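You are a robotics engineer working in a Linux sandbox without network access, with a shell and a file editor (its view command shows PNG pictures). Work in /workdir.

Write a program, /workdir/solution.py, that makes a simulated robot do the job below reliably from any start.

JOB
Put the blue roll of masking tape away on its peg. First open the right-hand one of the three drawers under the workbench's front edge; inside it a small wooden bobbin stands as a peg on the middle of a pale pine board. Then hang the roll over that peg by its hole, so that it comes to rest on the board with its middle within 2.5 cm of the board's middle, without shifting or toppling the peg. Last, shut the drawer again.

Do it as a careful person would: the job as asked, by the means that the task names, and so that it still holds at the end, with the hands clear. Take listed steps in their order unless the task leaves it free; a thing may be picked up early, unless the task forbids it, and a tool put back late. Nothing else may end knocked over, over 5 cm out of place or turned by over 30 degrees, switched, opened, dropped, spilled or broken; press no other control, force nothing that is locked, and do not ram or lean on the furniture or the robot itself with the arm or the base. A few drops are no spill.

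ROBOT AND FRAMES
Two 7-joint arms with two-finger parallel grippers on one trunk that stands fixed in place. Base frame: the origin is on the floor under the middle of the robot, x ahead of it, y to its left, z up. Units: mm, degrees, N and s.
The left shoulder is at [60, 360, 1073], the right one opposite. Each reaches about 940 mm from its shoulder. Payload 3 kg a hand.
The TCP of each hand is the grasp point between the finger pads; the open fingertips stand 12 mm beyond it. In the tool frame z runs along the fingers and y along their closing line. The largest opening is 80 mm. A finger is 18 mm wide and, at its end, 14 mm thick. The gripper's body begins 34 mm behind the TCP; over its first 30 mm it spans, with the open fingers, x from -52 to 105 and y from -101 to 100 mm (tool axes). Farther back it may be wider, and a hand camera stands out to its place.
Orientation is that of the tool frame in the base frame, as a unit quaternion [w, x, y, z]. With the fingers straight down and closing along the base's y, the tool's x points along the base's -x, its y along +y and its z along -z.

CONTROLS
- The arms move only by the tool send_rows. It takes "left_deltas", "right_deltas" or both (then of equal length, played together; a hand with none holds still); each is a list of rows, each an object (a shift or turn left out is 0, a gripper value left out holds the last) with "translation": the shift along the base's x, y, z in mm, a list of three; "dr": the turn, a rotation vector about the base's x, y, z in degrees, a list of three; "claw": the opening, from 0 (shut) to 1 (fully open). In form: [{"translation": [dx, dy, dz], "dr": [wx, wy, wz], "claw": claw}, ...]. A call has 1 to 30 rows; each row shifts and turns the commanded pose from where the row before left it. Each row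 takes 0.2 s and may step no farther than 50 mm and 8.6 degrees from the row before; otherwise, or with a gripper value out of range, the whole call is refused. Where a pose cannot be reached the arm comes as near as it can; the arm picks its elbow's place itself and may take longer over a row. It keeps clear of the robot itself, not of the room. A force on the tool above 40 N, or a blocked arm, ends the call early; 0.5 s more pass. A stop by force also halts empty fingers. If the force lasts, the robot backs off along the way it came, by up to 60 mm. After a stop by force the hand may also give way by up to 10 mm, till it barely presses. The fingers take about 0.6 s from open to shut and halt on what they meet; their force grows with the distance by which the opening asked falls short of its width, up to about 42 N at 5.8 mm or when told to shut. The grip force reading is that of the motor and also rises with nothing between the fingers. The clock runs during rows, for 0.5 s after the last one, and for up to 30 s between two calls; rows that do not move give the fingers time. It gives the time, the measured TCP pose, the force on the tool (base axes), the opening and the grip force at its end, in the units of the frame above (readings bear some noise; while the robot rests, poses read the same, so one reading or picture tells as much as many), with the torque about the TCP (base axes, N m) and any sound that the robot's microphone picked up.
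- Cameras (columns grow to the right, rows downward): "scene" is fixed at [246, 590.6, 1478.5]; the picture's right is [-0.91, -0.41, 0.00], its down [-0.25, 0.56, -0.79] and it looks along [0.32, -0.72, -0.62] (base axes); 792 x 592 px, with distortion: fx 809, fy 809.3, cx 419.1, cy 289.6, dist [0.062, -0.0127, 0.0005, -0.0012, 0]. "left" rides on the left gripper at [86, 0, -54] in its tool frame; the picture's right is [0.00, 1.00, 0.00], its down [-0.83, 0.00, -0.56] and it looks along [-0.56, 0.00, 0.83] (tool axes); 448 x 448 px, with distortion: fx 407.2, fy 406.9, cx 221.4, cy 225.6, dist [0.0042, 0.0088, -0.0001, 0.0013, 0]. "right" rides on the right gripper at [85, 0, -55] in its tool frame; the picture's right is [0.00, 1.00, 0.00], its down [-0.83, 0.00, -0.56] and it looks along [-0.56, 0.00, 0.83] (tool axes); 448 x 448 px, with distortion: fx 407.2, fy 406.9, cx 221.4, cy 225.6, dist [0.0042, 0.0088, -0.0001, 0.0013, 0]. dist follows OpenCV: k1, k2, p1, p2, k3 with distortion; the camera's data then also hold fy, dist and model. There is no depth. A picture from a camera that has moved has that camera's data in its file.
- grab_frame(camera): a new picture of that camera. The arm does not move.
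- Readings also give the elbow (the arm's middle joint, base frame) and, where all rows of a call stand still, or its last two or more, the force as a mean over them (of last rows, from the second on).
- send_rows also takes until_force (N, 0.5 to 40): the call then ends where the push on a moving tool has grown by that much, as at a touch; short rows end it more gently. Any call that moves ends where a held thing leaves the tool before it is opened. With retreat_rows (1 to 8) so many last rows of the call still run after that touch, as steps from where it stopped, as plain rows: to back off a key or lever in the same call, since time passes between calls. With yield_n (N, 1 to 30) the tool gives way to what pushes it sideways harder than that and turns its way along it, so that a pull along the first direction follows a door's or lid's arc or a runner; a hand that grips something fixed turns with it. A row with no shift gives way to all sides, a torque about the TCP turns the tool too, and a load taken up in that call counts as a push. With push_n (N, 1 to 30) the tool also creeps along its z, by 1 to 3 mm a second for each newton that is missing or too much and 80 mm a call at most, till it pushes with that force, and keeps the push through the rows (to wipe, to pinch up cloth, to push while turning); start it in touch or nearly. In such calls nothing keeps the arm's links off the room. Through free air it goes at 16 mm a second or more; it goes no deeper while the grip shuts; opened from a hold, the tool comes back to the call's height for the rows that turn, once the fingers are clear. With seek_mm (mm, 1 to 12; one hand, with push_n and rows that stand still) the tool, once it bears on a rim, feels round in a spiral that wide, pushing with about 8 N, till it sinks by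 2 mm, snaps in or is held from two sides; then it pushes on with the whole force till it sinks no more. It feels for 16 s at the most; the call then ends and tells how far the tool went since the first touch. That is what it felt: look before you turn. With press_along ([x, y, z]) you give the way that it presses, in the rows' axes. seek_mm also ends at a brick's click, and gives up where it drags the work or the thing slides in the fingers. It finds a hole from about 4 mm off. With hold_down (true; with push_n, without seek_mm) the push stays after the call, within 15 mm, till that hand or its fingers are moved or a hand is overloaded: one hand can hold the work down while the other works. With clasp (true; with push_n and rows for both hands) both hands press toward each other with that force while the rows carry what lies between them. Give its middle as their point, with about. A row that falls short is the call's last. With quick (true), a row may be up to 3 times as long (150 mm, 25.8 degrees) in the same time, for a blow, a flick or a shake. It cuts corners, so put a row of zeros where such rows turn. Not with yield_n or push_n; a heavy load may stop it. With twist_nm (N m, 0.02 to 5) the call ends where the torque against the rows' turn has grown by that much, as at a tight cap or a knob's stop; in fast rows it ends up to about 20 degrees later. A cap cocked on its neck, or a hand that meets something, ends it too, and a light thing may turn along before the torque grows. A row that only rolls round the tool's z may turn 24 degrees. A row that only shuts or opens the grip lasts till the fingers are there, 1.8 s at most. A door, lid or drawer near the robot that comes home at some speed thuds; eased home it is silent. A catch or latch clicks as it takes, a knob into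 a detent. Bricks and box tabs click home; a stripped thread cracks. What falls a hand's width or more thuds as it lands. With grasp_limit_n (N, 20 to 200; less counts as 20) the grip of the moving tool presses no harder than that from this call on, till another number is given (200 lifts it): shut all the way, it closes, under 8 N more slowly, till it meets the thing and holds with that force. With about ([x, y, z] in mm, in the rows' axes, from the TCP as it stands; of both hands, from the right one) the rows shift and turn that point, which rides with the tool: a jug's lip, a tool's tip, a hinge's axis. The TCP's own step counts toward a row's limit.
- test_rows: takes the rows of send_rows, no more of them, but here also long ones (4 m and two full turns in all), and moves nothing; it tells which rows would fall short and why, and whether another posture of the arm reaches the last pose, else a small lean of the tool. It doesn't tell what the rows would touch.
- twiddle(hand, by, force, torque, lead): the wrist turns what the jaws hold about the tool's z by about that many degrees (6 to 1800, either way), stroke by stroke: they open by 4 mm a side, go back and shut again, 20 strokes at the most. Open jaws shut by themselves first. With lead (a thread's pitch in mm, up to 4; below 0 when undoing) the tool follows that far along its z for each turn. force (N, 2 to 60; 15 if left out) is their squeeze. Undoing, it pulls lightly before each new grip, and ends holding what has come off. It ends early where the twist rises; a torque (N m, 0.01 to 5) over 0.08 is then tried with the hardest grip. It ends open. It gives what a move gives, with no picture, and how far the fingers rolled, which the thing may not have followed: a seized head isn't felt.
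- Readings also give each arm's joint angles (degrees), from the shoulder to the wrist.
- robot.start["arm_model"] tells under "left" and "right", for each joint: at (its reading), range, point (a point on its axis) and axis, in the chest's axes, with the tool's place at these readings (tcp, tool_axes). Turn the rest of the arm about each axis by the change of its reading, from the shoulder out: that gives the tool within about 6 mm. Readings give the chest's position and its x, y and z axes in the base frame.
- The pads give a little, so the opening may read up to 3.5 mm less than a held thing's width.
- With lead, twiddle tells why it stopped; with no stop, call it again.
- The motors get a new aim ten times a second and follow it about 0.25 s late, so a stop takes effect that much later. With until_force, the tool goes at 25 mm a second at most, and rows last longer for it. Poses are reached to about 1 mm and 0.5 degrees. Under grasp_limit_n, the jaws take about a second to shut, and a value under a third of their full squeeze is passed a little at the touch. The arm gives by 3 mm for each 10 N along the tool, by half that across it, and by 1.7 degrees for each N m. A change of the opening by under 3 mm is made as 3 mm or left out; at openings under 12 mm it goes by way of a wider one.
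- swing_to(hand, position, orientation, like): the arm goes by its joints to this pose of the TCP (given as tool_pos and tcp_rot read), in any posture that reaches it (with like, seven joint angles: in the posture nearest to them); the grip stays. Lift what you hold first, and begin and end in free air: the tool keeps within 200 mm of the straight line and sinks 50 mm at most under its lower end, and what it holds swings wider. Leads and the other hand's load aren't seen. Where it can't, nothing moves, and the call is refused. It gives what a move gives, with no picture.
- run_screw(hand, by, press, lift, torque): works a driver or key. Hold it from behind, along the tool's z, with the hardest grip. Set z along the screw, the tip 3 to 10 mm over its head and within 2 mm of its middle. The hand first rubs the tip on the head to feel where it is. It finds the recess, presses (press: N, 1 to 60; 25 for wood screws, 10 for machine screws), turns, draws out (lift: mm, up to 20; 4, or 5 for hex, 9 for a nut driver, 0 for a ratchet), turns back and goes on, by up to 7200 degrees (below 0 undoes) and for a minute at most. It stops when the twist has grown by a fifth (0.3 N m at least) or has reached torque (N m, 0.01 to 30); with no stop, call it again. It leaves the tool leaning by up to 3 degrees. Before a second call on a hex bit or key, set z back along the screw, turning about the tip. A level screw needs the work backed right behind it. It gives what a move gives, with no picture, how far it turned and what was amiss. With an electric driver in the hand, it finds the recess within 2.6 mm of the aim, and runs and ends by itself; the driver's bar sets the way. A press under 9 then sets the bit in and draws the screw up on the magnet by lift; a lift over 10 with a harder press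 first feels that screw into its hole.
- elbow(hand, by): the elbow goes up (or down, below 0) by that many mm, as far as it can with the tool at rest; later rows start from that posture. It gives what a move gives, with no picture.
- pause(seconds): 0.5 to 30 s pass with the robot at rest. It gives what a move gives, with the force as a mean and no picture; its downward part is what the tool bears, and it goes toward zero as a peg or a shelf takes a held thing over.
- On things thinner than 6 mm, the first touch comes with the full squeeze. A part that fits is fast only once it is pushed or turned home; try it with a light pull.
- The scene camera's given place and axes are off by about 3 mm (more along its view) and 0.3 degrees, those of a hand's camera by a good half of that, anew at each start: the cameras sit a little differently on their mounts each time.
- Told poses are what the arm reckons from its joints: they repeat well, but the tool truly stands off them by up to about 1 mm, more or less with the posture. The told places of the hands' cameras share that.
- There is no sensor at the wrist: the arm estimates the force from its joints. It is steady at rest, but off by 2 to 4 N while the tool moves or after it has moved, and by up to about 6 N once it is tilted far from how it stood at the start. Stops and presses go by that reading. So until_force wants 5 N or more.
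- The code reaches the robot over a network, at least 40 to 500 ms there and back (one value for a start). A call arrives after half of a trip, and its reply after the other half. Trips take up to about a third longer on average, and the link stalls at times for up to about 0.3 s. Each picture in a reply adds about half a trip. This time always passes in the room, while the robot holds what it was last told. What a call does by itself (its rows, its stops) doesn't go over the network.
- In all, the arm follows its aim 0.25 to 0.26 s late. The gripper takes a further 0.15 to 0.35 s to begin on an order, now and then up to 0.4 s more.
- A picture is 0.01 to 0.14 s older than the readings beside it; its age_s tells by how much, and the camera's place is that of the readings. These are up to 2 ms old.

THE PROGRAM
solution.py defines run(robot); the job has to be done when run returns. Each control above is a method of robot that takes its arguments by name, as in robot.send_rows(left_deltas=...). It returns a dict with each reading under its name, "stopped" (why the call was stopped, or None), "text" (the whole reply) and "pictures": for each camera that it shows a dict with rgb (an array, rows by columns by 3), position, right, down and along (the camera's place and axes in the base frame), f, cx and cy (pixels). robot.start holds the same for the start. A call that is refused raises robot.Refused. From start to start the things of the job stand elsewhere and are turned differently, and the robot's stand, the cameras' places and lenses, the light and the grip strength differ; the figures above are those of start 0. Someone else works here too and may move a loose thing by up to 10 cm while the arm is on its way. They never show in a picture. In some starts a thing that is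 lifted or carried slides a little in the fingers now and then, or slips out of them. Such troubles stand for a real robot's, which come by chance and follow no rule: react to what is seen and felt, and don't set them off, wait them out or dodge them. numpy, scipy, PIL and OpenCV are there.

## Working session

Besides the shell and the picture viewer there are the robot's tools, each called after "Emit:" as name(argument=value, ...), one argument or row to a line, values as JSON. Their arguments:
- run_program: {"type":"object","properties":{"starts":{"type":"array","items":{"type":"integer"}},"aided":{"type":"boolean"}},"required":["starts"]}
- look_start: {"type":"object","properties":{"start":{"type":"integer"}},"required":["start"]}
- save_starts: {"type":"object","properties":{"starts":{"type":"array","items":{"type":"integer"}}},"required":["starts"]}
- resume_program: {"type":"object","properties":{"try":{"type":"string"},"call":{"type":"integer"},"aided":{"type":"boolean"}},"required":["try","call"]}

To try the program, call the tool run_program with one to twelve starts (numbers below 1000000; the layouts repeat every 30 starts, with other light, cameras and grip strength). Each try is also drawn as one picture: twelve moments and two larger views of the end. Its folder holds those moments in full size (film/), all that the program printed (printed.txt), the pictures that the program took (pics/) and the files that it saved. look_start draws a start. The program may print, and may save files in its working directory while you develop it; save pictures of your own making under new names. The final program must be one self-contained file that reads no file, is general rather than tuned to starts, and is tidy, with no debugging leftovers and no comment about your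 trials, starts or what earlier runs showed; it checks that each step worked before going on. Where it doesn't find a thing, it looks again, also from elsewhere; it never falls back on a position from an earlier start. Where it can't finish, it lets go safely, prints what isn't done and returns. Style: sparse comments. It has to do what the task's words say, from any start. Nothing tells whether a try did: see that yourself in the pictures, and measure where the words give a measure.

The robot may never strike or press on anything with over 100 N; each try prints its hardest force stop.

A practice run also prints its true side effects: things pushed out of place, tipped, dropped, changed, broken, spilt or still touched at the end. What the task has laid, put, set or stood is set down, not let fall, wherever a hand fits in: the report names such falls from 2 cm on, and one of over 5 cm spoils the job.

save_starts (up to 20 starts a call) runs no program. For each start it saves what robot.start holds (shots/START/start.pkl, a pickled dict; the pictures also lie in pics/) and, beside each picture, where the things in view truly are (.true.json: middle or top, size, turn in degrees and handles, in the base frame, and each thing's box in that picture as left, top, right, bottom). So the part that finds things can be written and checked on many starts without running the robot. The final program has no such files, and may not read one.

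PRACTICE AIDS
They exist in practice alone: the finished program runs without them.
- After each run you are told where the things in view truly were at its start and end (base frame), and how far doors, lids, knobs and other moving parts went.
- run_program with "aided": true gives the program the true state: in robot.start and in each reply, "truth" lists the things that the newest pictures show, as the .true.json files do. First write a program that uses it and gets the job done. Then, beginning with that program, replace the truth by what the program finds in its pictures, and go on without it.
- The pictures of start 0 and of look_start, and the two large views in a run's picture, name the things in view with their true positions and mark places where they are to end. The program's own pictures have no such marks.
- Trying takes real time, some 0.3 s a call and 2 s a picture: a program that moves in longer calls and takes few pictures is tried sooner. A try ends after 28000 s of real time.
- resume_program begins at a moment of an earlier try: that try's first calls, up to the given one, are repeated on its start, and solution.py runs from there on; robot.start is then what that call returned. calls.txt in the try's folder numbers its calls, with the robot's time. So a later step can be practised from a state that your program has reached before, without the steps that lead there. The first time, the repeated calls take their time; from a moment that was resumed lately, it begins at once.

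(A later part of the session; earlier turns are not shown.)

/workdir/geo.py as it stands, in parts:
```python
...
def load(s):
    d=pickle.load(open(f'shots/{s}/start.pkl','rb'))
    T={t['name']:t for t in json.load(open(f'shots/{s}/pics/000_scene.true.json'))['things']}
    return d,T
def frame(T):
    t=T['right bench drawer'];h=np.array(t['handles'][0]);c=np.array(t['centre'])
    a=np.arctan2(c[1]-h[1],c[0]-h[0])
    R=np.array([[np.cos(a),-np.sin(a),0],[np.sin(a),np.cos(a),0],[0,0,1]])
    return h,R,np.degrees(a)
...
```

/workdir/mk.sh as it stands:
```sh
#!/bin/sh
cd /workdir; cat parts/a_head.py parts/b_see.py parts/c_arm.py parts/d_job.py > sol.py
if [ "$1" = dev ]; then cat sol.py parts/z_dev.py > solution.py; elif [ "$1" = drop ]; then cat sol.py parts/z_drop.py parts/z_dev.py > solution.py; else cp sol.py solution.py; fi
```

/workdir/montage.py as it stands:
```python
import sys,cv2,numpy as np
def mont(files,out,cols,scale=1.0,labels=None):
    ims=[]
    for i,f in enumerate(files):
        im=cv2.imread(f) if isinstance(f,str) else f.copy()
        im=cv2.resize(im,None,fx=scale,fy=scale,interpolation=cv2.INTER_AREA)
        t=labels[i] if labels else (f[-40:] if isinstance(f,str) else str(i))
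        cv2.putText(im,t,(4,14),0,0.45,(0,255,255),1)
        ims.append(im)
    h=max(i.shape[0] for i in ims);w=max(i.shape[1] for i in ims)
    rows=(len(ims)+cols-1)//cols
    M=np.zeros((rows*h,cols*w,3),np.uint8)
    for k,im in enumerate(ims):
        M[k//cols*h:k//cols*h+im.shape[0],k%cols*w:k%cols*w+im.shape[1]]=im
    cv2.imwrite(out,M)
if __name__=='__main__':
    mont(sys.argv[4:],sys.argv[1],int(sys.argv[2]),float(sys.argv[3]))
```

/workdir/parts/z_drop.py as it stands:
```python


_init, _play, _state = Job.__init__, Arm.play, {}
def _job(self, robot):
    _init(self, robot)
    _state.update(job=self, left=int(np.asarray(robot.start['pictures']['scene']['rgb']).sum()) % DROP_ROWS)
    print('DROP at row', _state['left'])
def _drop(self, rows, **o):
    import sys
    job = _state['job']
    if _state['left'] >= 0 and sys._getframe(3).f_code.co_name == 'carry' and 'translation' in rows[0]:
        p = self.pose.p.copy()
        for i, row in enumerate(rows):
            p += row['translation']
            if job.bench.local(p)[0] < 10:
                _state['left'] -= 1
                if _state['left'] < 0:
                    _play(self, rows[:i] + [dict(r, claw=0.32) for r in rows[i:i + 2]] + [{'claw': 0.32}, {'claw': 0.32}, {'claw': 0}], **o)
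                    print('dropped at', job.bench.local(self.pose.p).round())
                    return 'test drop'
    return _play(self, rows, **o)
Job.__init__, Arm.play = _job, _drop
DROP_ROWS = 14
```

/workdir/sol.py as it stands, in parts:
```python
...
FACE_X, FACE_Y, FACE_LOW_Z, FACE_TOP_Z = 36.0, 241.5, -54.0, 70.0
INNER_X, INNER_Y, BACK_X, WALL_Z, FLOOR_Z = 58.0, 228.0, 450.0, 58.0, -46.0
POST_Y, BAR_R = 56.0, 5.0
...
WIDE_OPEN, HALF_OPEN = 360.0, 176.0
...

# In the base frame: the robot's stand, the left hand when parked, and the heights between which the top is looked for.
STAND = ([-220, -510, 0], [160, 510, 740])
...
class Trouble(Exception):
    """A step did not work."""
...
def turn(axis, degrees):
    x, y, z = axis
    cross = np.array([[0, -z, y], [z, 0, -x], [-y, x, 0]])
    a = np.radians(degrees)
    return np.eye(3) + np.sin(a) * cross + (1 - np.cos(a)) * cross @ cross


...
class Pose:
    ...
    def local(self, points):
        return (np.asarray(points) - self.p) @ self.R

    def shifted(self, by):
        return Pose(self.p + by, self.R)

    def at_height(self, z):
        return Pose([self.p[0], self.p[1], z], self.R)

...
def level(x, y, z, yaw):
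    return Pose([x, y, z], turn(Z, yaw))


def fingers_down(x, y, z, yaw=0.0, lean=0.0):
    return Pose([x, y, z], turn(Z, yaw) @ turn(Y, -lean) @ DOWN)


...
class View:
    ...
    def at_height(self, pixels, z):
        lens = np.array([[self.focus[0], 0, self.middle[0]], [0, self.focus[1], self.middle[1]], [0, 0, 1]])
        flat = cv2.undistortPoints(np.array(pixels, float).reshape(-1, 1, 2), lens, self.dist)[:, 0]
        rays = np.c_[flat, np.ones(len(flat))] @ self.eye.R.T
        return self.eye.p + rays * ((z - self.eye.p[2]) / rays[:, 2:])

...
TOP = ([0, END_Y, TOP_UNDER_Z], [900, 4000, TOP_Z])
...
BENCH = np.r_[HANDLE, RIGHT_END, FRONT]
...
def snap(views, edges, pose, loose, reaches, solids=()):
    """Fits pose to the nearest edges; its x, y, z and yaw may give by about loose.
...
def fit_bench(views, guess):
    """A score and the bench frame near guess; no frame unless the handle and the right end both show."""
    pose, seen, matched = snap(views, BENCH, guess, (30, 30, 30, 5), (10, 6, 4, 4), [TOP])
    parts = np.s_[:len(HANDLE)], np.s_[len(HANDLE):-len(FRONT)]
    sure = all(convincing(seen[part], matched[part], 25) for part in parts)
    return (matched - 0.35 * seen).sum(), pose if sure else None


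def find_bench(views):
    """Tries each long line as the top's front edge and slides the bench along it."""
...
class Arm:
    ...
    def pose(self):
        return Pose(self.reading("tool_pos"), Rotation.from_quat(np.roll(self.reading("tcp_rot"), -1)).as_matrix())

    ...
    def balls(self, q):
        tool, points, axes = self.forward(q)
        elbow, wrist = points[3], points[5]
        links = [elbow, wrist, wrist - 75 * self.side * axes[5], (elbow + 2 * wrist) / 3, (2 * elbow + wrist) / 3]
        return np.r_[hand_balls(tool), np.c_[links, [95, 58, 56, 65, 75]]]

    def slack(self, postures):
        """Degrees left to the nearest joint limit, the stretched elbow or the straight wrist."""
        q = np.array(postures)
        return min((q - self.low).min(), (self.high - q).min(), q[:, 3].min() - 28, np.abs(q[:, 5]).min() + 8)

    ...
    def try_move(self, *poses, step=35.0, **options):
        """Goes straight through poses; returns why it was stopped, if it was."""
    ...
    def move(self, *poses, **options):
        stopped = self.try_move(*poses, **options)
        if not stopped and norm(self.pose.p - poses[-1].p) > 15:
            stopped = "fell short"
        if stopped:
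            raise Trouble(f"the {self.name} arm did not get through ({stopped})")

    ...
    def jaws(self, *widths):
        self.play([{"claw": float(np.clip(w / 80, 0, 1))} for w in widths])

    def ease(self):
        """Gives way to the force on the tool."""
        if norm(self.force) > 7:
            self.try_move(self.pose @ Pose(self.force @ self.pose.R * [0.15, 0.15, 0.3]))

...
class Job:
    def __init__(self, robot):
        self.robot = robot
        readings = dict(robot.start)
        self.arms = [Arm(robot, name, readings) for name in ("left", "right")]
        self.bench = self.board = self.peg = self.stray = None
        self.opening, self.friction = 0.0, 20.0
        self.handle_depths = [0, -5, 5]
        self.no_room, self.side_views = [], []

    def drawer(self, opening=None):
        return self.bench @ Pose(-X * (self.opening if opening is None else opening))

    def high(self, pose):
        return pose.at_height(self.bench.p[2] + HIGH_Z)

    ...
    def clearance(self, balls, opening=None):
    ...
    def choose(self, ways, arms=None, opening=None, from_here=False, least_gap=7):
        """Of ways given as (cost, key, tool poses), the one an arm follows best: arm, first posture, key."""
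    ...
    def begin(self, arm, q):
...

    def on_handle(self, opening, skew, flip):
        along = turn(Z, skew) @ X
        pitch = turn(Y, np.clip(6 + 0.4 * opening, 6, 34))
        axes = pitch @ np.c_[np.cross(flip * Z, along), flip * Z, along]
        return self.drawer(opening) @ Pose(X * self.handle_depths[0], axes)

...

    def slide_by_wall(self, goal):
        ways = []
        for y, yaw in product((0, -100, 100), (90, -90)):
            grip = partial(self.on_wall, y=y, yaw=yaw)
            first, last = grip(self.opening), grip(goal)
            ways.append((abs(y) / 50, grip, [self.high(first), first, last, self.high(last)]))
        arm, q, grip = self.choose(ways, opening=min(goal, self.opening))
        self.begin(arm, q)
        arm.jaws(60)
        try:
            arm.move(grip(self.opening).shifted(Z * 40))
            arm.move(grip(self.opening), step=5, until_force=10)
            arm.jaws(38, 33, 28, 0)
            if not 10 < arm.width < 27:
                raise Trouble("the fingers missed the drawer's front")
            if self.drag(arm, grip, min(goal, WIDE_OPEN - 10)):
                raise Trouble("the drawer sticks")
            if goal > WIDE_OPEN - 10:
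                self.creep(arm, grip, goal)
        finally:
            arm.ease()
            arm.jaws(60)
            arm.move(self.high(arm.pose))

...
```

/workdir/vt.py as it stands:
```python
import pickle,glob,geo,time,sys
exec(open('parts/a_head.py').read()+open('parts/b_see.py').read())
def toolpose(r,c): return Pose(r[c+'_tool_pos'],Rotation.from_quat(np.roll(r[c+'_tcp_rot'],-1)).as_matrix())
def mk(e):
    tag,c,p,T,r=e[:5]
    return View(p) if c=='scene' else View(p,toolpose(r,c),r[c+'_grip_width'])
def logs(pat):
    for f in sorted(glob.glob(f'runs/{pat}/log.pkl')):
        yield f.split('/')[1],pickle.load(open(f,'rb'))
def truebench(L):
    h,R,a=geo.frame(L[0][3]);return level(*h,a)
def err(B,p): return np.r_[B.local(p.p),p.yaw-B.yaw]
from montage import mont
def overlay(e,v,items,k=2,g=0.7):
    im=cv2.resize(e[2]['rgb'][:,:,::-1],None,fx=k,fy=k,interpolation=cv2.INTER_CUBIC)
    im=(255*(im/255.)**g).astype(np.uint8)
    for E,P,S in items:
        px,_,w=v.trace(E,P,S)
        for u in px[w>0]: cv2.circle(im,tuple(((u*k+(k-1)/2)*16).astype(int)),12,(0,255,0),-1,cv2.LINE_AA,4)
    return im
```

```bash
cd /workdir; python3 - <<'E'
import pickle,cv2,numpy as np
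L=pickle.load(open('runs/014_start20/log.pkl','rb'))
im=L[19][2]['rgb'][:,:,::-1]
im=(255*(im/255.)**0.6).astype(np.uint8)
cv2.imwrite('v/a.png',cv2.resize(im[248:448,100:340],None,fx=4,fy=4,interpolation=cv2.INTER_CUBIC))
L=pickle.load(open('runs/015_start31/log.pkl','rb'))
E
ls runs/015_start31/ runs/015_start31/film; grep -n "grip" runs/015_start31/calls.txt | head -3; cat exp1.py | head -30
```

```text
runs/015_start31/:
calls.txt
film
film.png
log.pkl
moves.txt
pics
printed.txt
solution.py

runs/015_start31/film:
00_0s.png
01_12s.png
02_30s.png
03_42s.png
04_55s.png
05_73s.png
06_79s.png
07_90s.png
08_107s.png
09_123s.png
10_138s.png
11_149s.png
def run(robot):
    print(type(robot.start['truth']))
    T=truth(robot.start)
    t=T['right bench drawer'];h=np.array(t['handles'][0]);c=np.array(t['centre'])
    yaw=np.degrees(np.arctan2(c[1]-h[1],c[0]-h[0]));B=rotm([0,0,1],yaw)
    L=Arm(robot,'left');Rr=Arm(robot,'right')
    Rr.go([480,-450,1150])
    print(Rr.last['text'],Rr.last.keys(),Rr.last['pictures'].keys())
    L.go([420,60,1100]);robot.grab_frame(camera='left')
    R=handle_R(yaw,0,5,1)
    p=h+B@[-130,0,100]
    L.swing(p,R,L.k.ik(p,R,[40,67,-3,84,-132,63,71]))
    print(L.last['text'])
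    robot.grab_frame(camera='left');robot.grab_frame(camera='scene')
    L.go(h+B@[-80,0,7],R,claw=.5)
    robot.grab_frame(camera='left')
    L.go(h+B@[0,0,0],R,step=15,until_force=10)
    print(L.last['text'])
    robot.grab_frame(camera='left');robot.grab_frame(camera='scene')
    L.rows([{'claw':0}])
    L.go(h+B@[-80,0,0],R,step=10)
    for x,th in ((-140,20),(-200,30),(-260,35),(-330,35)):
        L.go(h+B@[x,0,0],handle_R(yaw,0,th,1),step=15)
    robot.grab_frame(camera='left');truth(robot.grab_frame(camera='scene'),None)
    L.rows([{'claw':.5}])
    L.go(L.p-L.R[:,2]*40)
    L.go(L.p+[0,0,250])
    L.swing(h+B@[-150,0,250],B@DOWN,robot.start['left_joint angles'])
    truth(robot.grab_frame(camera='left'),None);truth(robot.grab_frame(camera='scene'),None)
    L.go(h+B@[-270,0,200])
```

View /workdir/v/a.png

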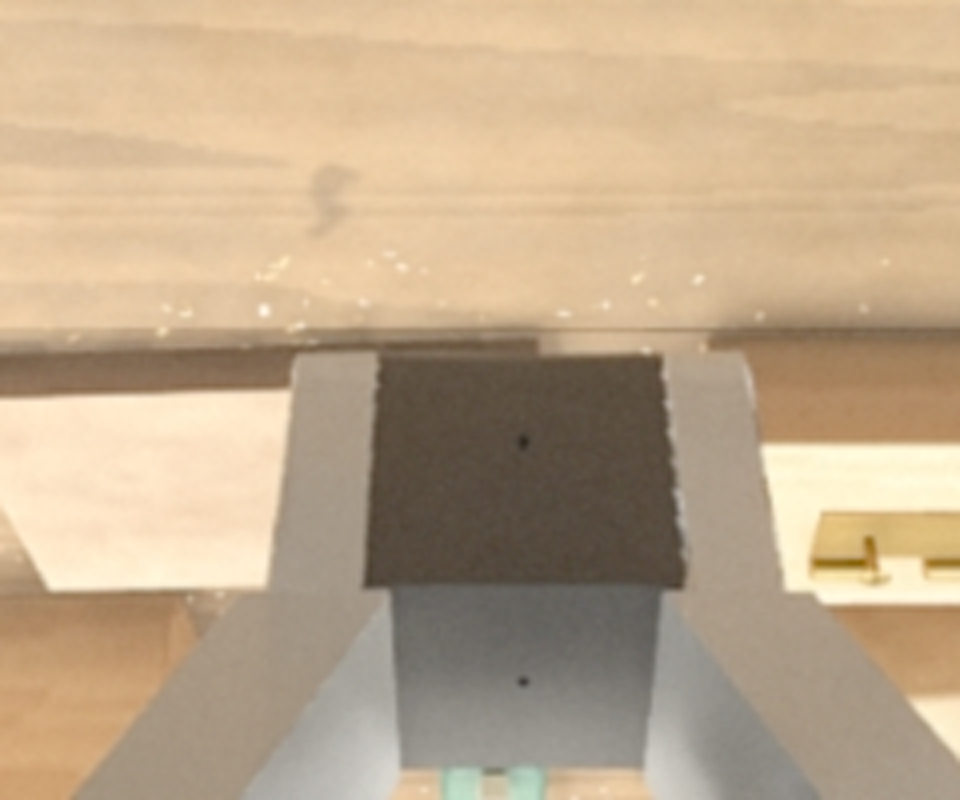

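View /workdir/runs/015_start31/film.png

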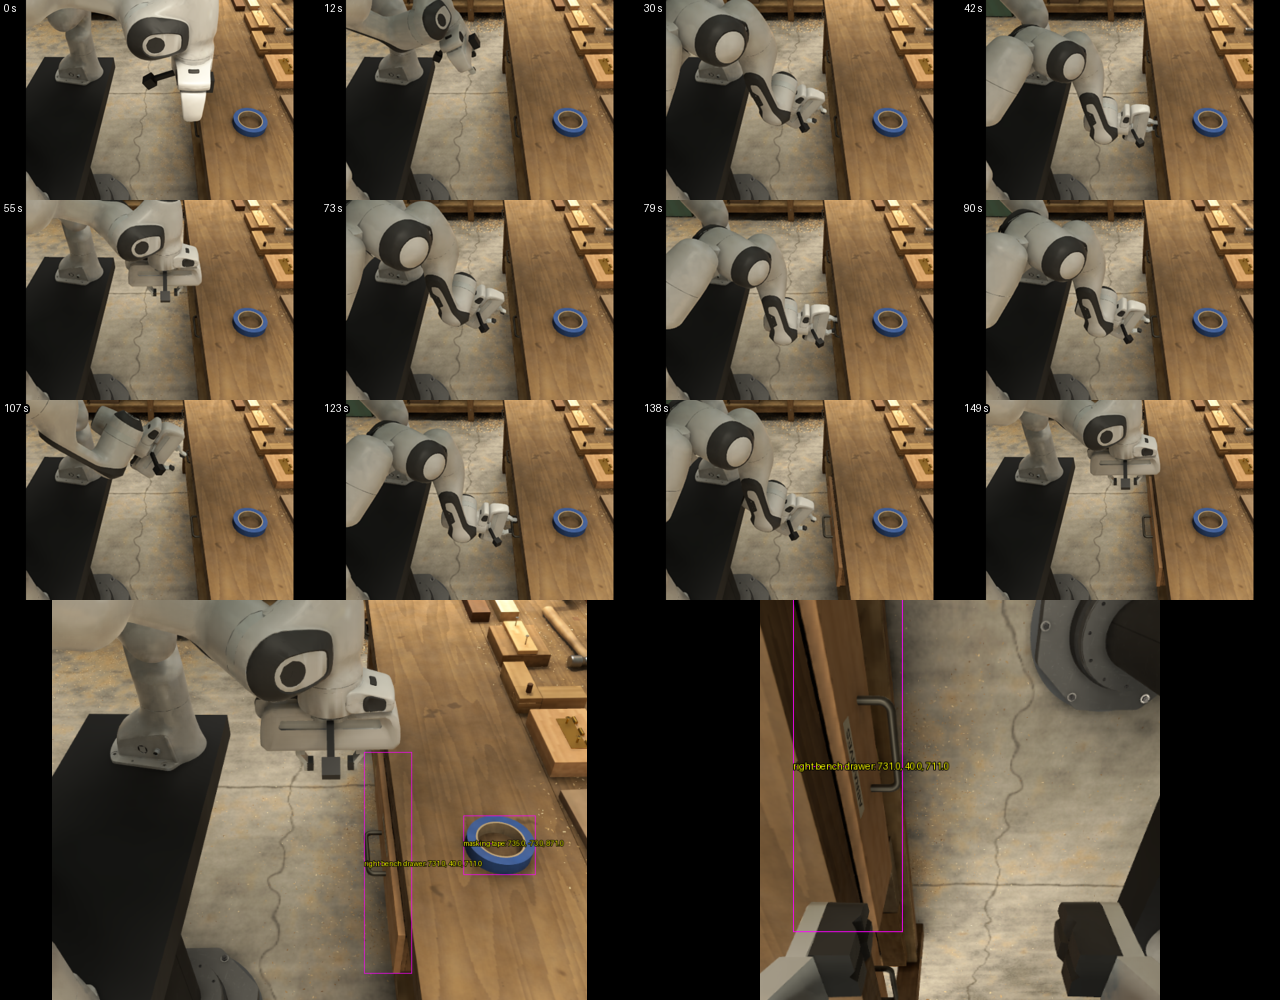

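```bash
cd /workdir; cat > t17.py <<'E'
from vt import *
import re
np.set_printoptions(precision=1,suppress=True,linewidth=200)
E=[]
for n,L in logs(sys.argv[1]):
    try: b=truebench(L)
    except Exception: continue
    V=[mk(e) for e in L if e[0]=='locate_bench']
    g=find_bench(V[:-1][-4:]);s,p=fit_bench(V[-5:],g)
    M=[l for l in open(f'runs/{n}/moves.txt') if l[0].isdigit()]
    k=[i for i,l in enumerate(M) if 'drag<' in l]
    if not k: continue
    z=float(re.findall(r'\[([^\]]*)\]',M[k[0]-1])[0].split()[2])
    p2=snap(V,BENCH,p.at_height(z),(10,10,.01,1),(10,6,4,4),[TOP])[0]
    p3=snap(V[:2],BENCH,p.at_height(z),(10,10,.01,1),(10,6,4,4),[TOP])[0]
    E.append(np.r_[err(b,p),err(b,p2),err(b,p3)]);print(n,err(b,p),err(b,p2),err(b,p3),flush=True)
E=np.array(E);print(np.mean(E,0),np.std(E,0));np.save('v/E%s.npy'%sys.argv[2],E)
E
export OMP_NUM_THREADS=1; (python3 t17.py '01[23]*' a & python3 t17.py '01[45]*' b; wait) | sort; python3 - <<'E'
import numpy as np
E=np.r_[np.load('/workdir/v/Ea.npy'),np.load('/workdir/v/Eb.npy')]
d=E[:,2]-E[:,6];k=np.polyfit(d,E[:,0],1);r=E[:,0]-np.polyval(k,d);print(k,E[:,0].std(),r.std(),abs(r).max())
E
cat tplan.py
```

```text
012_start0 [-5.6  7.4  8.3  0.3] [-2.4  4.   1.   0.4] [-1.5  3.2  1.   0.4]
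012_start11 [ 2.8  2.4 -1.4 -0.1] [ 1.2  2.9  0.5 -0.1] [ 1.4  3.   0.5 -0.1]
012_start17 [-0.9  1.1  0.4 -0.1] [-0.9  1.1  0.3 -0.1] [-1.1  1.3  0.3 -0.1]
012_start2 [-2.2 -1.   2.1  0.2] [-0.4 -1.3  0.4  0.1] [-1.5 -1.1  0.4  0.1]
012_start20 [-2.   2.4  0.4  0.1] [-2.1  2.4  0.4  0.1] [-2.2  2.6  0.4  0.1]
012_start21 [-3.2  0.7 -1.7 -0. ] [-4.3  0.9 -0.3 -0. ] [-4.   1.2 -0.3 -0. ]
012_start28 [ 0.6 -0.7 -0.7 -0.2] [ 0.4 -0.7 -0.4 -0.2] [ 0.2 -0.6 -0.4 -0.2]
012_start3 [ 3.  -0.1 -3.7  0.2] [ 1.2  0.6 -0.3  0.2] [ 1.6 -0.  -0.3  0.3]
012_start5 [ 1.   1.2 -1.6  0.1] [ 0.5  1.3 -1.1  0.1] [ 0.9  1.6 -1.1  0.1]
012_start6 [-2.2 -1.4  0.7  0.1] [-1.7 -1.5  0.1  0.1] [-2.1 -1.3  0.1  0.1]
012_start7 [-3.4 10.7 -0.6  0.1] [-3.9 11.5  0.4  0.1] [-4.3  3.7  0.4  0.1]
012_start8 [ 1.6  0.4 -0.8 -0. ] [ 1.5  0.5 -0.6 -0. ] [ 1.7  0.6 -0.6 -0.1]
013_start37 [ 0.4  1.2 -0.8 -0.1] [-0.2  1.3  0.5  0. ] [-0.1  0.8  0.5 -0. ]
013_start39 [ 1.   0.6 -1.8  0. ] [ 0.   0.9 -0.7 -0. ] [ 0.4  1.1 -0.7  0. ]
013_start42 [-0.4  0.9 -0.8 -0.1] [-1.3  1.1  0.4 -0.1] [-0.8  1.8  0.4 -0.1]
013_start44 [-0.6  0.3 -1.  -0. ] [-1.5  0.6 -0.  -0. ] [-1.4  0.7 -0.  -0. ]
013_start46 [ 0.1  2.3 -2.9  0. ] [-1.3  2.6 -0.3  0.1] [-1.   2.7 -0.3  0.1]
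013_start47 [ 4.5 -4.  -5.8 -0.2] [-0.  -3.4 -0.2 -0.1] [ 0.4 -3.1 -0.2 -0. ]
013_start49 [-2.8 -1.4 -0.9  0.1] [-3.8 -1.3  1.   0.2] [-3.1 -1.6  1.   0.3]
013_start53 [ 0.3 -2.  -0.2  0.3] [-0.3 -2.   0.6  0.3] [ 0.  -2.   0.6  0.3]
013_start54 [ 1.9  2.  -0.8  0.3] [ 1.9  2.  -0.8  0.3] [ 2.1  2.2 -0.8  0.3]
013_start56 [-0.7 -3.  -0.7  0.1] [-1.8 -3.   0.7  0.2] [-1.3 -3.3  0.7  0.2]
013_start57 [-1.3  0.   2.9  0.7] [ 0.1 -0.3  0.5  0.6] [-0.6 -0.   0.5  0.6]
013_start59 [-0.6  2.6 -1.9  0.1] [-2.7  2.1  0.6  0.2] [-1.5  2.4  0.6  0.1]
014_start20 [-2.2  2.5  0.6  0.1] [-1.9  2.3  0.3  0.1] [-2.1  2.6  0.3  0.1]
014_start59 [-0.5  2.6 -1.8  0.1] [-2.2  2.3  0.4  0.1] [-1.4  2.4  0.4  0. ]
014_start61 [ 1.7 -0.3  1.6 -0. ] [ 2.8 -0.6  0.1 -0.1] [ 2.9 -0.8  0.1 -0.1]
014_start63 [-3.9 -0.5  1.1  0.5] [-3.1 -0.7  0.1  0.5] [-4.5 -0.3  0.1  0.4]
014_start64 [ 1.5  2.4 -1.7 -0.1] [ 0.3  2.5 -0.5 -0.1] [ 0.7  2.3 -0.5 -0. ]
014_start7 [-3.4 10.7 -0.4  0.1] [-3.6 11.7 -0.2  0. ] [-3.9  3.7 -0.2 -0. ]
014_start70 [-1.3 -1.  -1.7  0. ] [-1.7 -0.9 -0.6  0.1] [-1.1 -1.2 -0.6  0.2]
014_start73 [ 0.4 -3.8 -0.1  0.1] [ 0.3 -3.7 -0.1  0. ] [ 1.4 -3.9 -0.1 -0.1]
014_start78 [ 0.   0.2 -4.  -0.3] [-1.9  0.2 -0.6 -0.1] [-1.8  0.5 -0.6 -0.1]
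014_start82 [-1.9 -2.8 -0.  -0. ] [-2.  -2.8  0.1 -0. ] [-1.6 -3.   0.1  0. ]
014_start85 [ 2.2  0.8 -3.   0.1] [ 0.4  1.3 -0.5  0.1] [ 0.7  1.3 -0.5  0.2]
015_start0 [-5.5  7.4  7.9  0.3] [-2.4  4.1  1.   0.4] [-1.5  3.2  1.   0.4]
015_start31 [-2.6  1.3  1.2  0.2] [-1.9  1.1  0.3  0.2] [-2.1  1.2  0.3  0.2]
015_start34 [ 2.8 -2.1 -2.5 -0.2] [ 1.  -1.3 -0.4 -0.2] [ 1.5 -2.2 -0.4 -0.1]
015_start36 [ 3.3 -3.4 -4.1 -0.1] [ 0.7 -3.  -0.7 -0.1] [ 1.  -3.  -0.7 -0.1]
015_start45 [-2.3  1.   0.9  0.1] [-2.   0.8  0.4  0.1] [-2.   1.   0.4  0.1]
015_start47 [ 4.4 -4.  -5.8 -0.2] [-0.  -3.3 -0.3 -0.1] [ 0.4 -3.2 -0.3 -0. ]
015_start48 [-2.4  1.8  1.7 -0.2] [-1.   1.4  0.1 -0.2] [-1.1  1.4  0.1 -0.2]
015_start52 [ 0.7 -2.4 -1.9  0.2] [-0.4 -2.  -0.4  0.2] [-0.1 -2.2 -0.4  0.2]
015_start55 [-1.3  5.2  1.8 -0.3] [ 0.2  4.9 -0.1 -0.3] [-0.4  5.  -0.1 -0.3]
015_start59 [-0.6  2.6 -1.4  0.1] [-2.   2.3  0.4  0.1] [-1.4  2.4  0.4  0. ]
015_start77 [-0.4  3.4  1.6 -0.1] [ 0.4  3.2  0.7 -0.1] [ 0.4  3.4  0.7 -0.2]
015_start86 [ 2.   0.  -1.9 -0. ] [ 0.2  0.1 -0.1  0. ] [ 0.3  0.3 -0.1  0. ]
[-0.4  0.9 -0.5  0.  -0.9  0.9 -0.   0.  -0.7  0.5 -0.   0. ] [2.4 3.5 2.7 0.2 1.5 3.3 0.4 0.2 1.7 2.5 0.4 0.2]
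[-0.4  0.9 -0.6  0.1 -0.9  0.9  0.1  0.1 -0.7  0.7  0.1  0.1] [2.3 3.  2.5 0.2 1.7 2.9 0.6 0.2 1.7 1.9 0.6 0.2]
[-0.7189623  -0.80548059] 2.3463593524200226 1.6290192651284505 3.5761924846594764
import geo,time,types,sys
from sol import *
pegx=float(sys.argv[1])
for s in (map(int,sys.argv[2:]) if sys.argv[2:] else range(30)):
    d,T=geo.load(s);h,R,a=geo.frame(T)
    j=Job(types.SimpleNamespace(start=d));j.bench=level(*h,a);j.opening=357
    j.peg=j.drawer()@Pose([pegx,-110,BOARD_Z]);t=time.time()
    roll=Pose(T['masking tape']['centre'],j.bench.R).at_height(h[2]+TOP_Z+12.5)
    try:
        arm,q,(spin,hold)=j.plan_pick(roll,j.on_peg(),product([1],range(-90,91,15),(0,12,22,28,33)),7)
        t=time.time()-t
        g=roll@level(0,0,0,spin)@hold.inverse();P=arm.follow(q,[g@Pose(-Z*100),g])
        arm.readings.update({arm.name+'_joint angles':P[-1],arm.name+'_tool_pos':g.p,arm.name+'_tcp_rot':np.roll(Rotation.from_matrix(g.R).as_quat(),1)})
        w=j.plan_carry(arm,hold,j.on_peg());P2=arm.follow(P[-1],w)
        print(s,round(a),arm.name,'spin',spin,'lean %.0f'%(180-hold.tilt),'end yaw %.0f'%(w[-1].yaw-a),j.peg.local((w[-1]@hold).p),'slack %.0f %.0f gap %.0f %.0f'%(arm.slack(P),arm.slack(P2),j.clearance(np.vstack([arm.balls(x) for x in P]),357),j.clearance(np.vstack([arm.balls(x) for x in P2]),357)),'t %.1f'%t,end=' ')
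        for nm,poses,arms in [('peg',j.over(j.peg),[arm])]+[('dr',p,None) for p in j.over_drawer()]+[('top%d'%y,[j.bench @ fingers_down(-80, y, HIGH_Z + 60, yaw, 10) for yaw in (0, -20, 20)],None) for y in (0,-220,220,440)]+[('op%d'%x,[j.bench @ fingers_down(x, -s * y, HIGH_Z, 90 * s) for s in (1, -1)],None) for x, y in ((-175, 170), (-230, 140), (-130, 200))]:
            try: j.choose([(3*i,p,[j.high(p),p]) for i,p in enumerate(poses)],arms)
            except Trouble: print('no',nm,end=' ')
        print()
    except Trouble as e: print(s,'FAIL',e,'t %.1f'%(time.time()-t))
```

```bash
cd /workdir; python3 - <<'E'
J='parts/d_job.py'
s=open(J).read()
a=s.index("    def on_handle(self"); b=s.index("    def slide_by_wall(self")
new='''    def at_handle(self, opening, place, skew, flip, pitch):
        """The tool with its fingertips against the bar (place -1), its pads on it (0) or behind it (1)."""
        along = turn(Z, skew) @ X
        reach = place * (BAR_R + PAD_HALF * np.abs(along).sum()) - PAD_Z * along[0]
        bar = self.bench @ Pose(-X * opening, turn(Y, np.clip(pitch + 0.4 * opening, pitch, 34)))
        return bar @ Pose(reach * X, np.c_[np.cross(flip * Z, along), flip * Z, along])

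    def off_handle(self, at, opening):
        clear = at(max(opening, 60), -2)
        return [at(opening, -2), clear, self.high(clear)]

    def on_wall(self, opening, y, yaw):
        return self.drawer(opening) @ fingers_down((FACE_X + INNER_X) / 2, y, FACE_TOP_Z - 17, yaw)

    def follow(self, arm, grip, opening, **options):
        stopped = arm.try_move(grip(opening), **options)
        self.opening = opening + (grip(opening).p - arm.pose.p) @ self.bench.R @ X
        return stopped

    def drag(self, arm, grip, goal):
        for opening in np.linspace(self.opening, goal, int(abs(goal - self.opening) / 65) + 2)[1:]:
            if self.follow(arm, grip, opening, step=10):
                raise Trouble("the drawer did not slide freely")
            self.friction = max(self.friction, abs(arm.force @ self.bench.R @ X))

    def creep(self, arm, grip, goal):
        """Slides the drawer slowly toward goal, until that takes clearly more force than the runners do."""
        applied = np.sign(goal - self.opening) * arm.force @ self.bench.R @ X
        step = max(0.8, abs(goal - self.opening) / 28)
        self.follow(arm, grip, goal, step=step, until_force=float(np.clip(self.friction + 8 - applied, 5, 40)))

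    def go_to_handle(self, place, goal):
        """Brings a hand before the handle that can take it to goal with its fingers at this place."""
        ways = []
        for (skew, flip), pitch in product(((0, 1), (0, -1), (-20, 1), (20, -1), (-32, 1), (32, -1)), (6, 0)):
            at = partial(self.at_handle, skew=skew, flip=flip, pitch=pitch)
            sliding = [at(opening, place) for opening in np.linspace(self.opening, goal, 4)]
            poses = self.off_handle(at, self.opening)[::-1] + sliding + self.off_handle(at, goal)
            ways.append((abs(skew) / 5, at, poses))
        arm, q, at = self.choose(ways, opening=min(goal, self.opening))
        self.begin(arm, q)
        return arm, at

    def close_on_handle(self, arm, at, places, widths, expected):
        """Shuts the jaws by stages, giving way to the bar, at one place after another until they read as expected."""
        for place in places:
            arm.jaws(widths[0])
            arm.move(at(self.opening, place), step=5, until_force=15)
            for width in widths[1:]:
                arm.ease()
                arm.jaws(width)
            if abs(arm.width - expected) < 3:
                return
        raise Trouble("the fingers missed the handle")

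    def pull_handle(self, arm, at, goal):
        self.close_on_handle(arm, at, (0.1, 0.6, -0.4), (52, 32, 24, 18, 13, 0), 2 * BAR_R)
        # The felt height of the bar corrects the bench frame along the cameras' line of sight.
        self.bench = self.bench @ Pose(self.bench.local(arm.pose.p)[2] * (Z - 0.7 * X))
        self.close_on_handle(arm, at, (1.2, 1.5), (20, 0), 0)
        self.drag(arm, partial(at, place=1), goal)

    def push_handle(self, arm, at):
        arm.jaws(0)
        self.drag(arm, partial(at, place=-1), 12)
        self.creep(arm, partial(at, place=-1), -15)
        if self.opening > 6:
            raise Trouble("the drawer did not come home")
        self.opening = 0.0

    def slide_by_handle(self, goal):
        arm, at = self.go_to_handle(1.2 if goal else -1, goal)
        try:
            near, clear, up = self.off_handle(at, self.opening)
            arm.move(up.shifted(-Z * 120))
            arm.move(clear, near, step=5, until_force=15)
            if goal:
                self.pull_handle(arm, at, goal)
            else:
                self.push_handle(arm, at)
        finally:
            if goal:
                arm.ease()
                arm.jaws(max(arm.width, 20))
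            near, clear, up = self.off_handle(at, self.opening)
            arm.try_move(near, clear, step=10)
            arm.move(up)

'''
s=s[:a]+new+s[b:]
s=s.replace("        self.handle_depths = [0, -5, 5]\n","").replace("self.opening, self.friction = 0.0, 20.0","self.opening = self.friction = 0.0")
s=s.replace("""        arm, at = self.go_to_handle(1.2 if goal else -1, goal)
""","""        arm, at = self.go_to_handle(1.2 if goal else -1, goal)
        arm.jaws(52 if goal else 0)
""").replace("""    def push_handle(self, arm, at):
        arm.jaws(0)
""","""    def push_handle(self, arm, at):
""").replace("Brings a hand before the handle","Brings a hand above the handle")
open(J,'w').write(s)
f='parts/a_head.py';s=open(f).read()
s=s.replace("""# In the base frame""","""# In the tool frame: the middle of the square finger pads, and half their side.
PAD_Z, PAD_HALF = 3.0, 9.0

# In the base frame""");open(f,'w').write(s)
E
./mk.sh dev
cat > t18.py <<'E'
import geo,time,types,sys,glob,re
from sol import *
B=[]
for s in range(30):
    d,T=geo.load(s);h,R,a=geo.frame(T);B.append((s,level(*h,a)))
seen=set()
for f in sorted(glob.glob('runs/01[3-9]*/moves.txt')):
    s=int(f.split('start')[1].split('/')[0])
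    if s<30 or s in seen: continue
    seen.add(s);m=re.search(r'find_bench \[([^\]]*)\] yaw (\S+)',open(f).read());B.append((s,level(*map(float,m[1].split()),float(m[2]))))
for s,b in B[int(sys.argv[1])::2]:
    j=Job(types.SimpleNamespace(start=d));j.bench=b;Q=[]
    j.begin=lambda arm,q:Q.append(q)
    print(s,b.p.round(),round(b.yaw),end=' | ')
    for o,place,goal in ((0,1.2,HALF_OPEN),(HALF_OPEN,-1,0)):
        j.opening=o
        try:
            arm,at=j.go_to_handle(place,goal)
            P=arm.follow(Q[-1],j.off_handle(at,o)[::-1]+[at(x,place) for x in np.linspace(o,goal,4)]+j.off_handle(at,goal))
            print(arm.name,*at.keywords.values(),'slack %.0f gap %.0f'%(arm.slack(P),j.clearance(np.vstack([arm.balls(x) for x in P]),0)),end=' | ')
        except Trouble: print('FAIL',end=' | ')
    print(flush=True)
E
export OMP_NUM_THREADS=1; (python3 t18.py 0 & python3 t18.py 1; wait) | sort -n
```

```text
0 [ 538. -143.  721.] 3 | left 0 1 0 slack 30 gap 12 | left 0 1 6 slack 34 gap 12 | 
1 [566.  36. 731.] 1 | right 0 -1 0 slack 28 gap 20 | right 0 -1 6 slack 28 gap 41 | 
2 [664. 103. 717.] 1 | right 0 -1 0 slack 26 gap 20 | right 0 -1 6 slack 31 gap 42 | 
3 [ 567. -156.  715.] -4 | left 0 1 0 slack 28 gap 20 | left 0 1 6 slack 33 gap 39 | 
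4 [629. -59. 714.] 0 | left 0 1 0 slack 32 gap 20 | left 0 1 6 slack 36 gap 42 | 
5 [625. -23. 731.] -6 | right 0 -1 0 slack 31 gap 20 | right 0 -1 6 slack 31 gap 42 | 
6 [563.  87. 732.] 6 | right 0 -1 0 slack 33 gap 20 | right 0 -1 6 slack 33 gap 40 | 
7 [588.  20. 723.] -46 | right 0 -1 0 slack 22 gap 20 | right 0 -1 6 slack 26 gap 42 | 
8 [603.  82. 723.] 5 | right 0 -1 0 slack 34 gap 20 | right 0 -1 6 slack 35 gap 42 | 
9 [660. -23. 719.] -3 | right 0 -1 0 slack 32 gap 20 | right 0 -1 6 slack 32 gap 42 | 
10 [611.  41. 722.] -2 | right 0 -1 0 slack 35 gap 20 | right 0 -1 6 slack 35 gap 42 | 
11 [658.  22. 725.] 0 | right 0 -1 0 slack 33 gap 20 | right 0 -1 6 slack 36 gap 42 | 
12 [602. -37. 720.] -6 | right 0 -1 0 slack 27 gap 20 | right 0 -1 6 slack 27 gap 42 | 
13 [623. 119. 727.] 3 | right 0 -1 0 slack 30 gap 20 | right 0 -1 6 slack 35 gap 42 | 
14 [639.  28. 730.] -6 | right 0 -1 0 slack 34 gap 20 | right 0 -1 6 slack 39 gap 42 | 
15 [640.  69. 731.] -1 | right 0 -1 0 slack 33 gap 20 | right 0 -1 6 slack 37 gap 42 | 
16 [688. 114. 729.] 7 | right 0 -1 0 slack 25 gap 20 | right 0 -1 6 slack 31 gap 42 | 
17 [713. -20. 718.] 2 | left 0 1 0 slack 28 gap 20 | left 0 1 6 slack 33 gap 42 | 
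18 [633.  92. 732.] 5 | right 0 -1 0 slack 33 gap 20 | right 0 -1 6 slack 38 gap 42 | 
19 [598.  48. 729.] -2 | right 0 -1 0 slack 35 gap 20 | right 0 -1 6 slack 35 gap 42 | 
20 [626.  -9. 713.] 2 | left 0 1 0 slack 33 gap 20 | left 0 1 6 slack 33 gap 42 | 
21 [604. -12. 713.] -5 | right 0 -1 0 slack 30 gap 20 | right 0 -1 6 slack 30 gap 42 | 
22 [577.   7. 724.] 0 | right 0 -1 0 slack 26 gap 20 | right 0 -1 6 slack 26 gap 42 | 
23 [695. 187. 724.] 46 | left 0 1 0 slack 31 gap 20 | left 0 1 6 slack 34 gap 42 | 
24 [596.  80. 723.] 41 | left 0 1 0 slack 34 gap 20 | left 0 1 6 slack 37 gap 42 | 
25 [607.  32. 722.] -5 | right 0 -1 0 slack 35 gap 20 | right 0 -1 6 slack 37 gap 42 | 
26 [663.   0. 716.] -42 | right 0 -1 0 slack 18 gap 20 | right 0 -1 6 slack 23 gap 42 | 
27 [613.  68. 717.] -2 | right 0 -1 0 slack 32 gap 20 | right 0 -1 6 slack 36 gap 42 | 
28 [648.  46. 720.] 0 | right 0 -1 0 slack 32 gap 20 | right 0 -1 6 slack 37 gap 42 | 
29 [799.  57. 724.] -39 | left 0 -1 0 slack 16 gap 20 | left 0 -1 0 slack 17 gap 51 | 
31 [563.  37. 723.] 2 | right 0 -1 0 slack 28 gap 20 | right 0 -1 6 slack 28 gap 36 | 
34 [732. -62. 722.] 0 | right 0 -1 0 slack 29 gap 20 | left 0 1 6 slack 29 gap 42 | 
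36 [571.  83. 702.] 6 | right 0 -1 0 slack 33 gap 20 | right 0 -1 6 slack 33 gap 42 | 
37 [589.  20. 715.] -46 | right 0 -1 0 slack 20 gap 20 | right 0 -1 6 slack 25 gap 42 | 
39 [662. -22. 716.] -3 | right 0 -1 0 slack 32 gap 20 | right 0 -1 6 slack 32 gap 42 | 
42 [605. -35. 724.] -6 | right 0 -1 0 slack 27 gap 20 | right 0 -1 6 slack 27 gap 42 | 
44 [641.  28. 711.] -6 | right 0 -1 0 slack 31 gap 20 | right 0 -1 6 slack 36 gap 42 | 
45 [587.  70. 716.] -1 | right 0 -1 0 slack 34 gap 20 | right 0 -1 6 slack 37 gap 42 | 
46 [588. 105. 722.] 6 | right 0 -1 0 slack 33 gap 20 | right 0 -1 6 slack 37 gap 42 | 
47 [666.  24. 724.] 2 | left 0 1 0 slack 30 gap 20 | left 0 1 6 slack 32 gap 42 | 
48 [629.  94. 724.] 5 | right 0 -1 0 slack 32 gap 20 | right 0 -1 6 slack 36 gap 42 | 
49 [594.  47. 725.] -1 | right 0 -1 0 slack 34 gap 20 | right 0 -1 6 slack 34 gap 42 | 
52 [578.   4. 710.] 0 | right 0 -1 0 slack 25 gap 20 | right 0 -1 6 slack 25 gap 42 | 
53 [621.  89. 712.] 1 | right 0 -1 0 slack 30 gap 20 | right 0 -1 6 slack 34 gap 42 | 
54 [558. -17. 726.] -4 | right 0 -1 0 slack 24 gap 20 | right 0 -1 6 slack 24 gap 32 | 
55 [606.  37. 723.] -5 | right 0 -1 0 slack 35 gap 20 | right 0 -1 6 slack 38 gap 42 | 
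56 [662.  -3. 712.] -42 | right 0 -1 0 slack 18 gap 20 | right 0 -1 6 slack 23 gap 42 | 
57 [562.  71. 734.] -2 | right 0 -1 0 slack 37 gap 20 | right 0 -1 6 slack 37 gap 38 | 
59 [800.  60. 719.] -38 | left 0 -1 0 slack 16 gap 20 | left 0 -1 0 slack 18 gap 51 | 
61 [670.  37. 724.] 1 | right 0 -1 0 slack 32 gap 20 | right 0 -1 6 slack 36 gap 42 | 
63 [628.  39. 725.] -3 | right 0 -1 0 slack 34 gap 20 | right 0 -1 6 slack 38 gap 42 | 
64 [733. -57. 722.] 0 | right 0 -1 0 slack 28 gap 20 | left 0 1 6 slack 29 gap 42 | 
70 [608.  40. 730.] -1 | right 0 -1 0 slack 35 gap 20 | right 0 -1 6 slack 35 gap 42 | 
73 [770. 224. 724.] 3 | left 20 -1 0 slack 31 gap 14 | left 20 -1 6 slack 31 gap 41 | 
77 [662.  31. 730.] 2 | right 0 -1 0 slack 30 gap 20 | right 0 -1 6 slack 34 gap 42 | 
78 [635.  92. 724.] 4 | right 0 -1 0 slack 31 gap 20 | right 0 -1 6 slack 36 gap 42 | 
82 [575.   4. 719.] 0 | right 0 -1 0 slack 25 gap 20 | right 0 -1 6 slack 25 gap 42 | 
85 [610.  32. 722.] -5 | right 0 -1 0 slack 35 gap 20 | right 0 -1 6 slack 37 gap 42 | 
86 [737. 130. 714.] 2 | left 0 1 0 slack 22 gap 20 | left 0 1 6 slack 23 gap 42 | 
```

```bash
cd /workdir; python3 - <<'E'
J='parts/d_job.py'
s=open(J).read()
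s=s.replace("""    def push_handle(self, arm, at):
""","""    def push_handle(self, arm, at):
        arm.move(at(self.opening + 6, -1), step=5, until_force=30)
""")
s=s.replace("def follow(self, arm, grip","def shove(self, arm, grip").replace("self.follow(arm","self.shove(arm")
s=s.replace("def shove(","def track(").replace("self.shove(","self.track(")
open(J,'w').write(s)
E
./mk.sh dev
```

```text
(no output)
```

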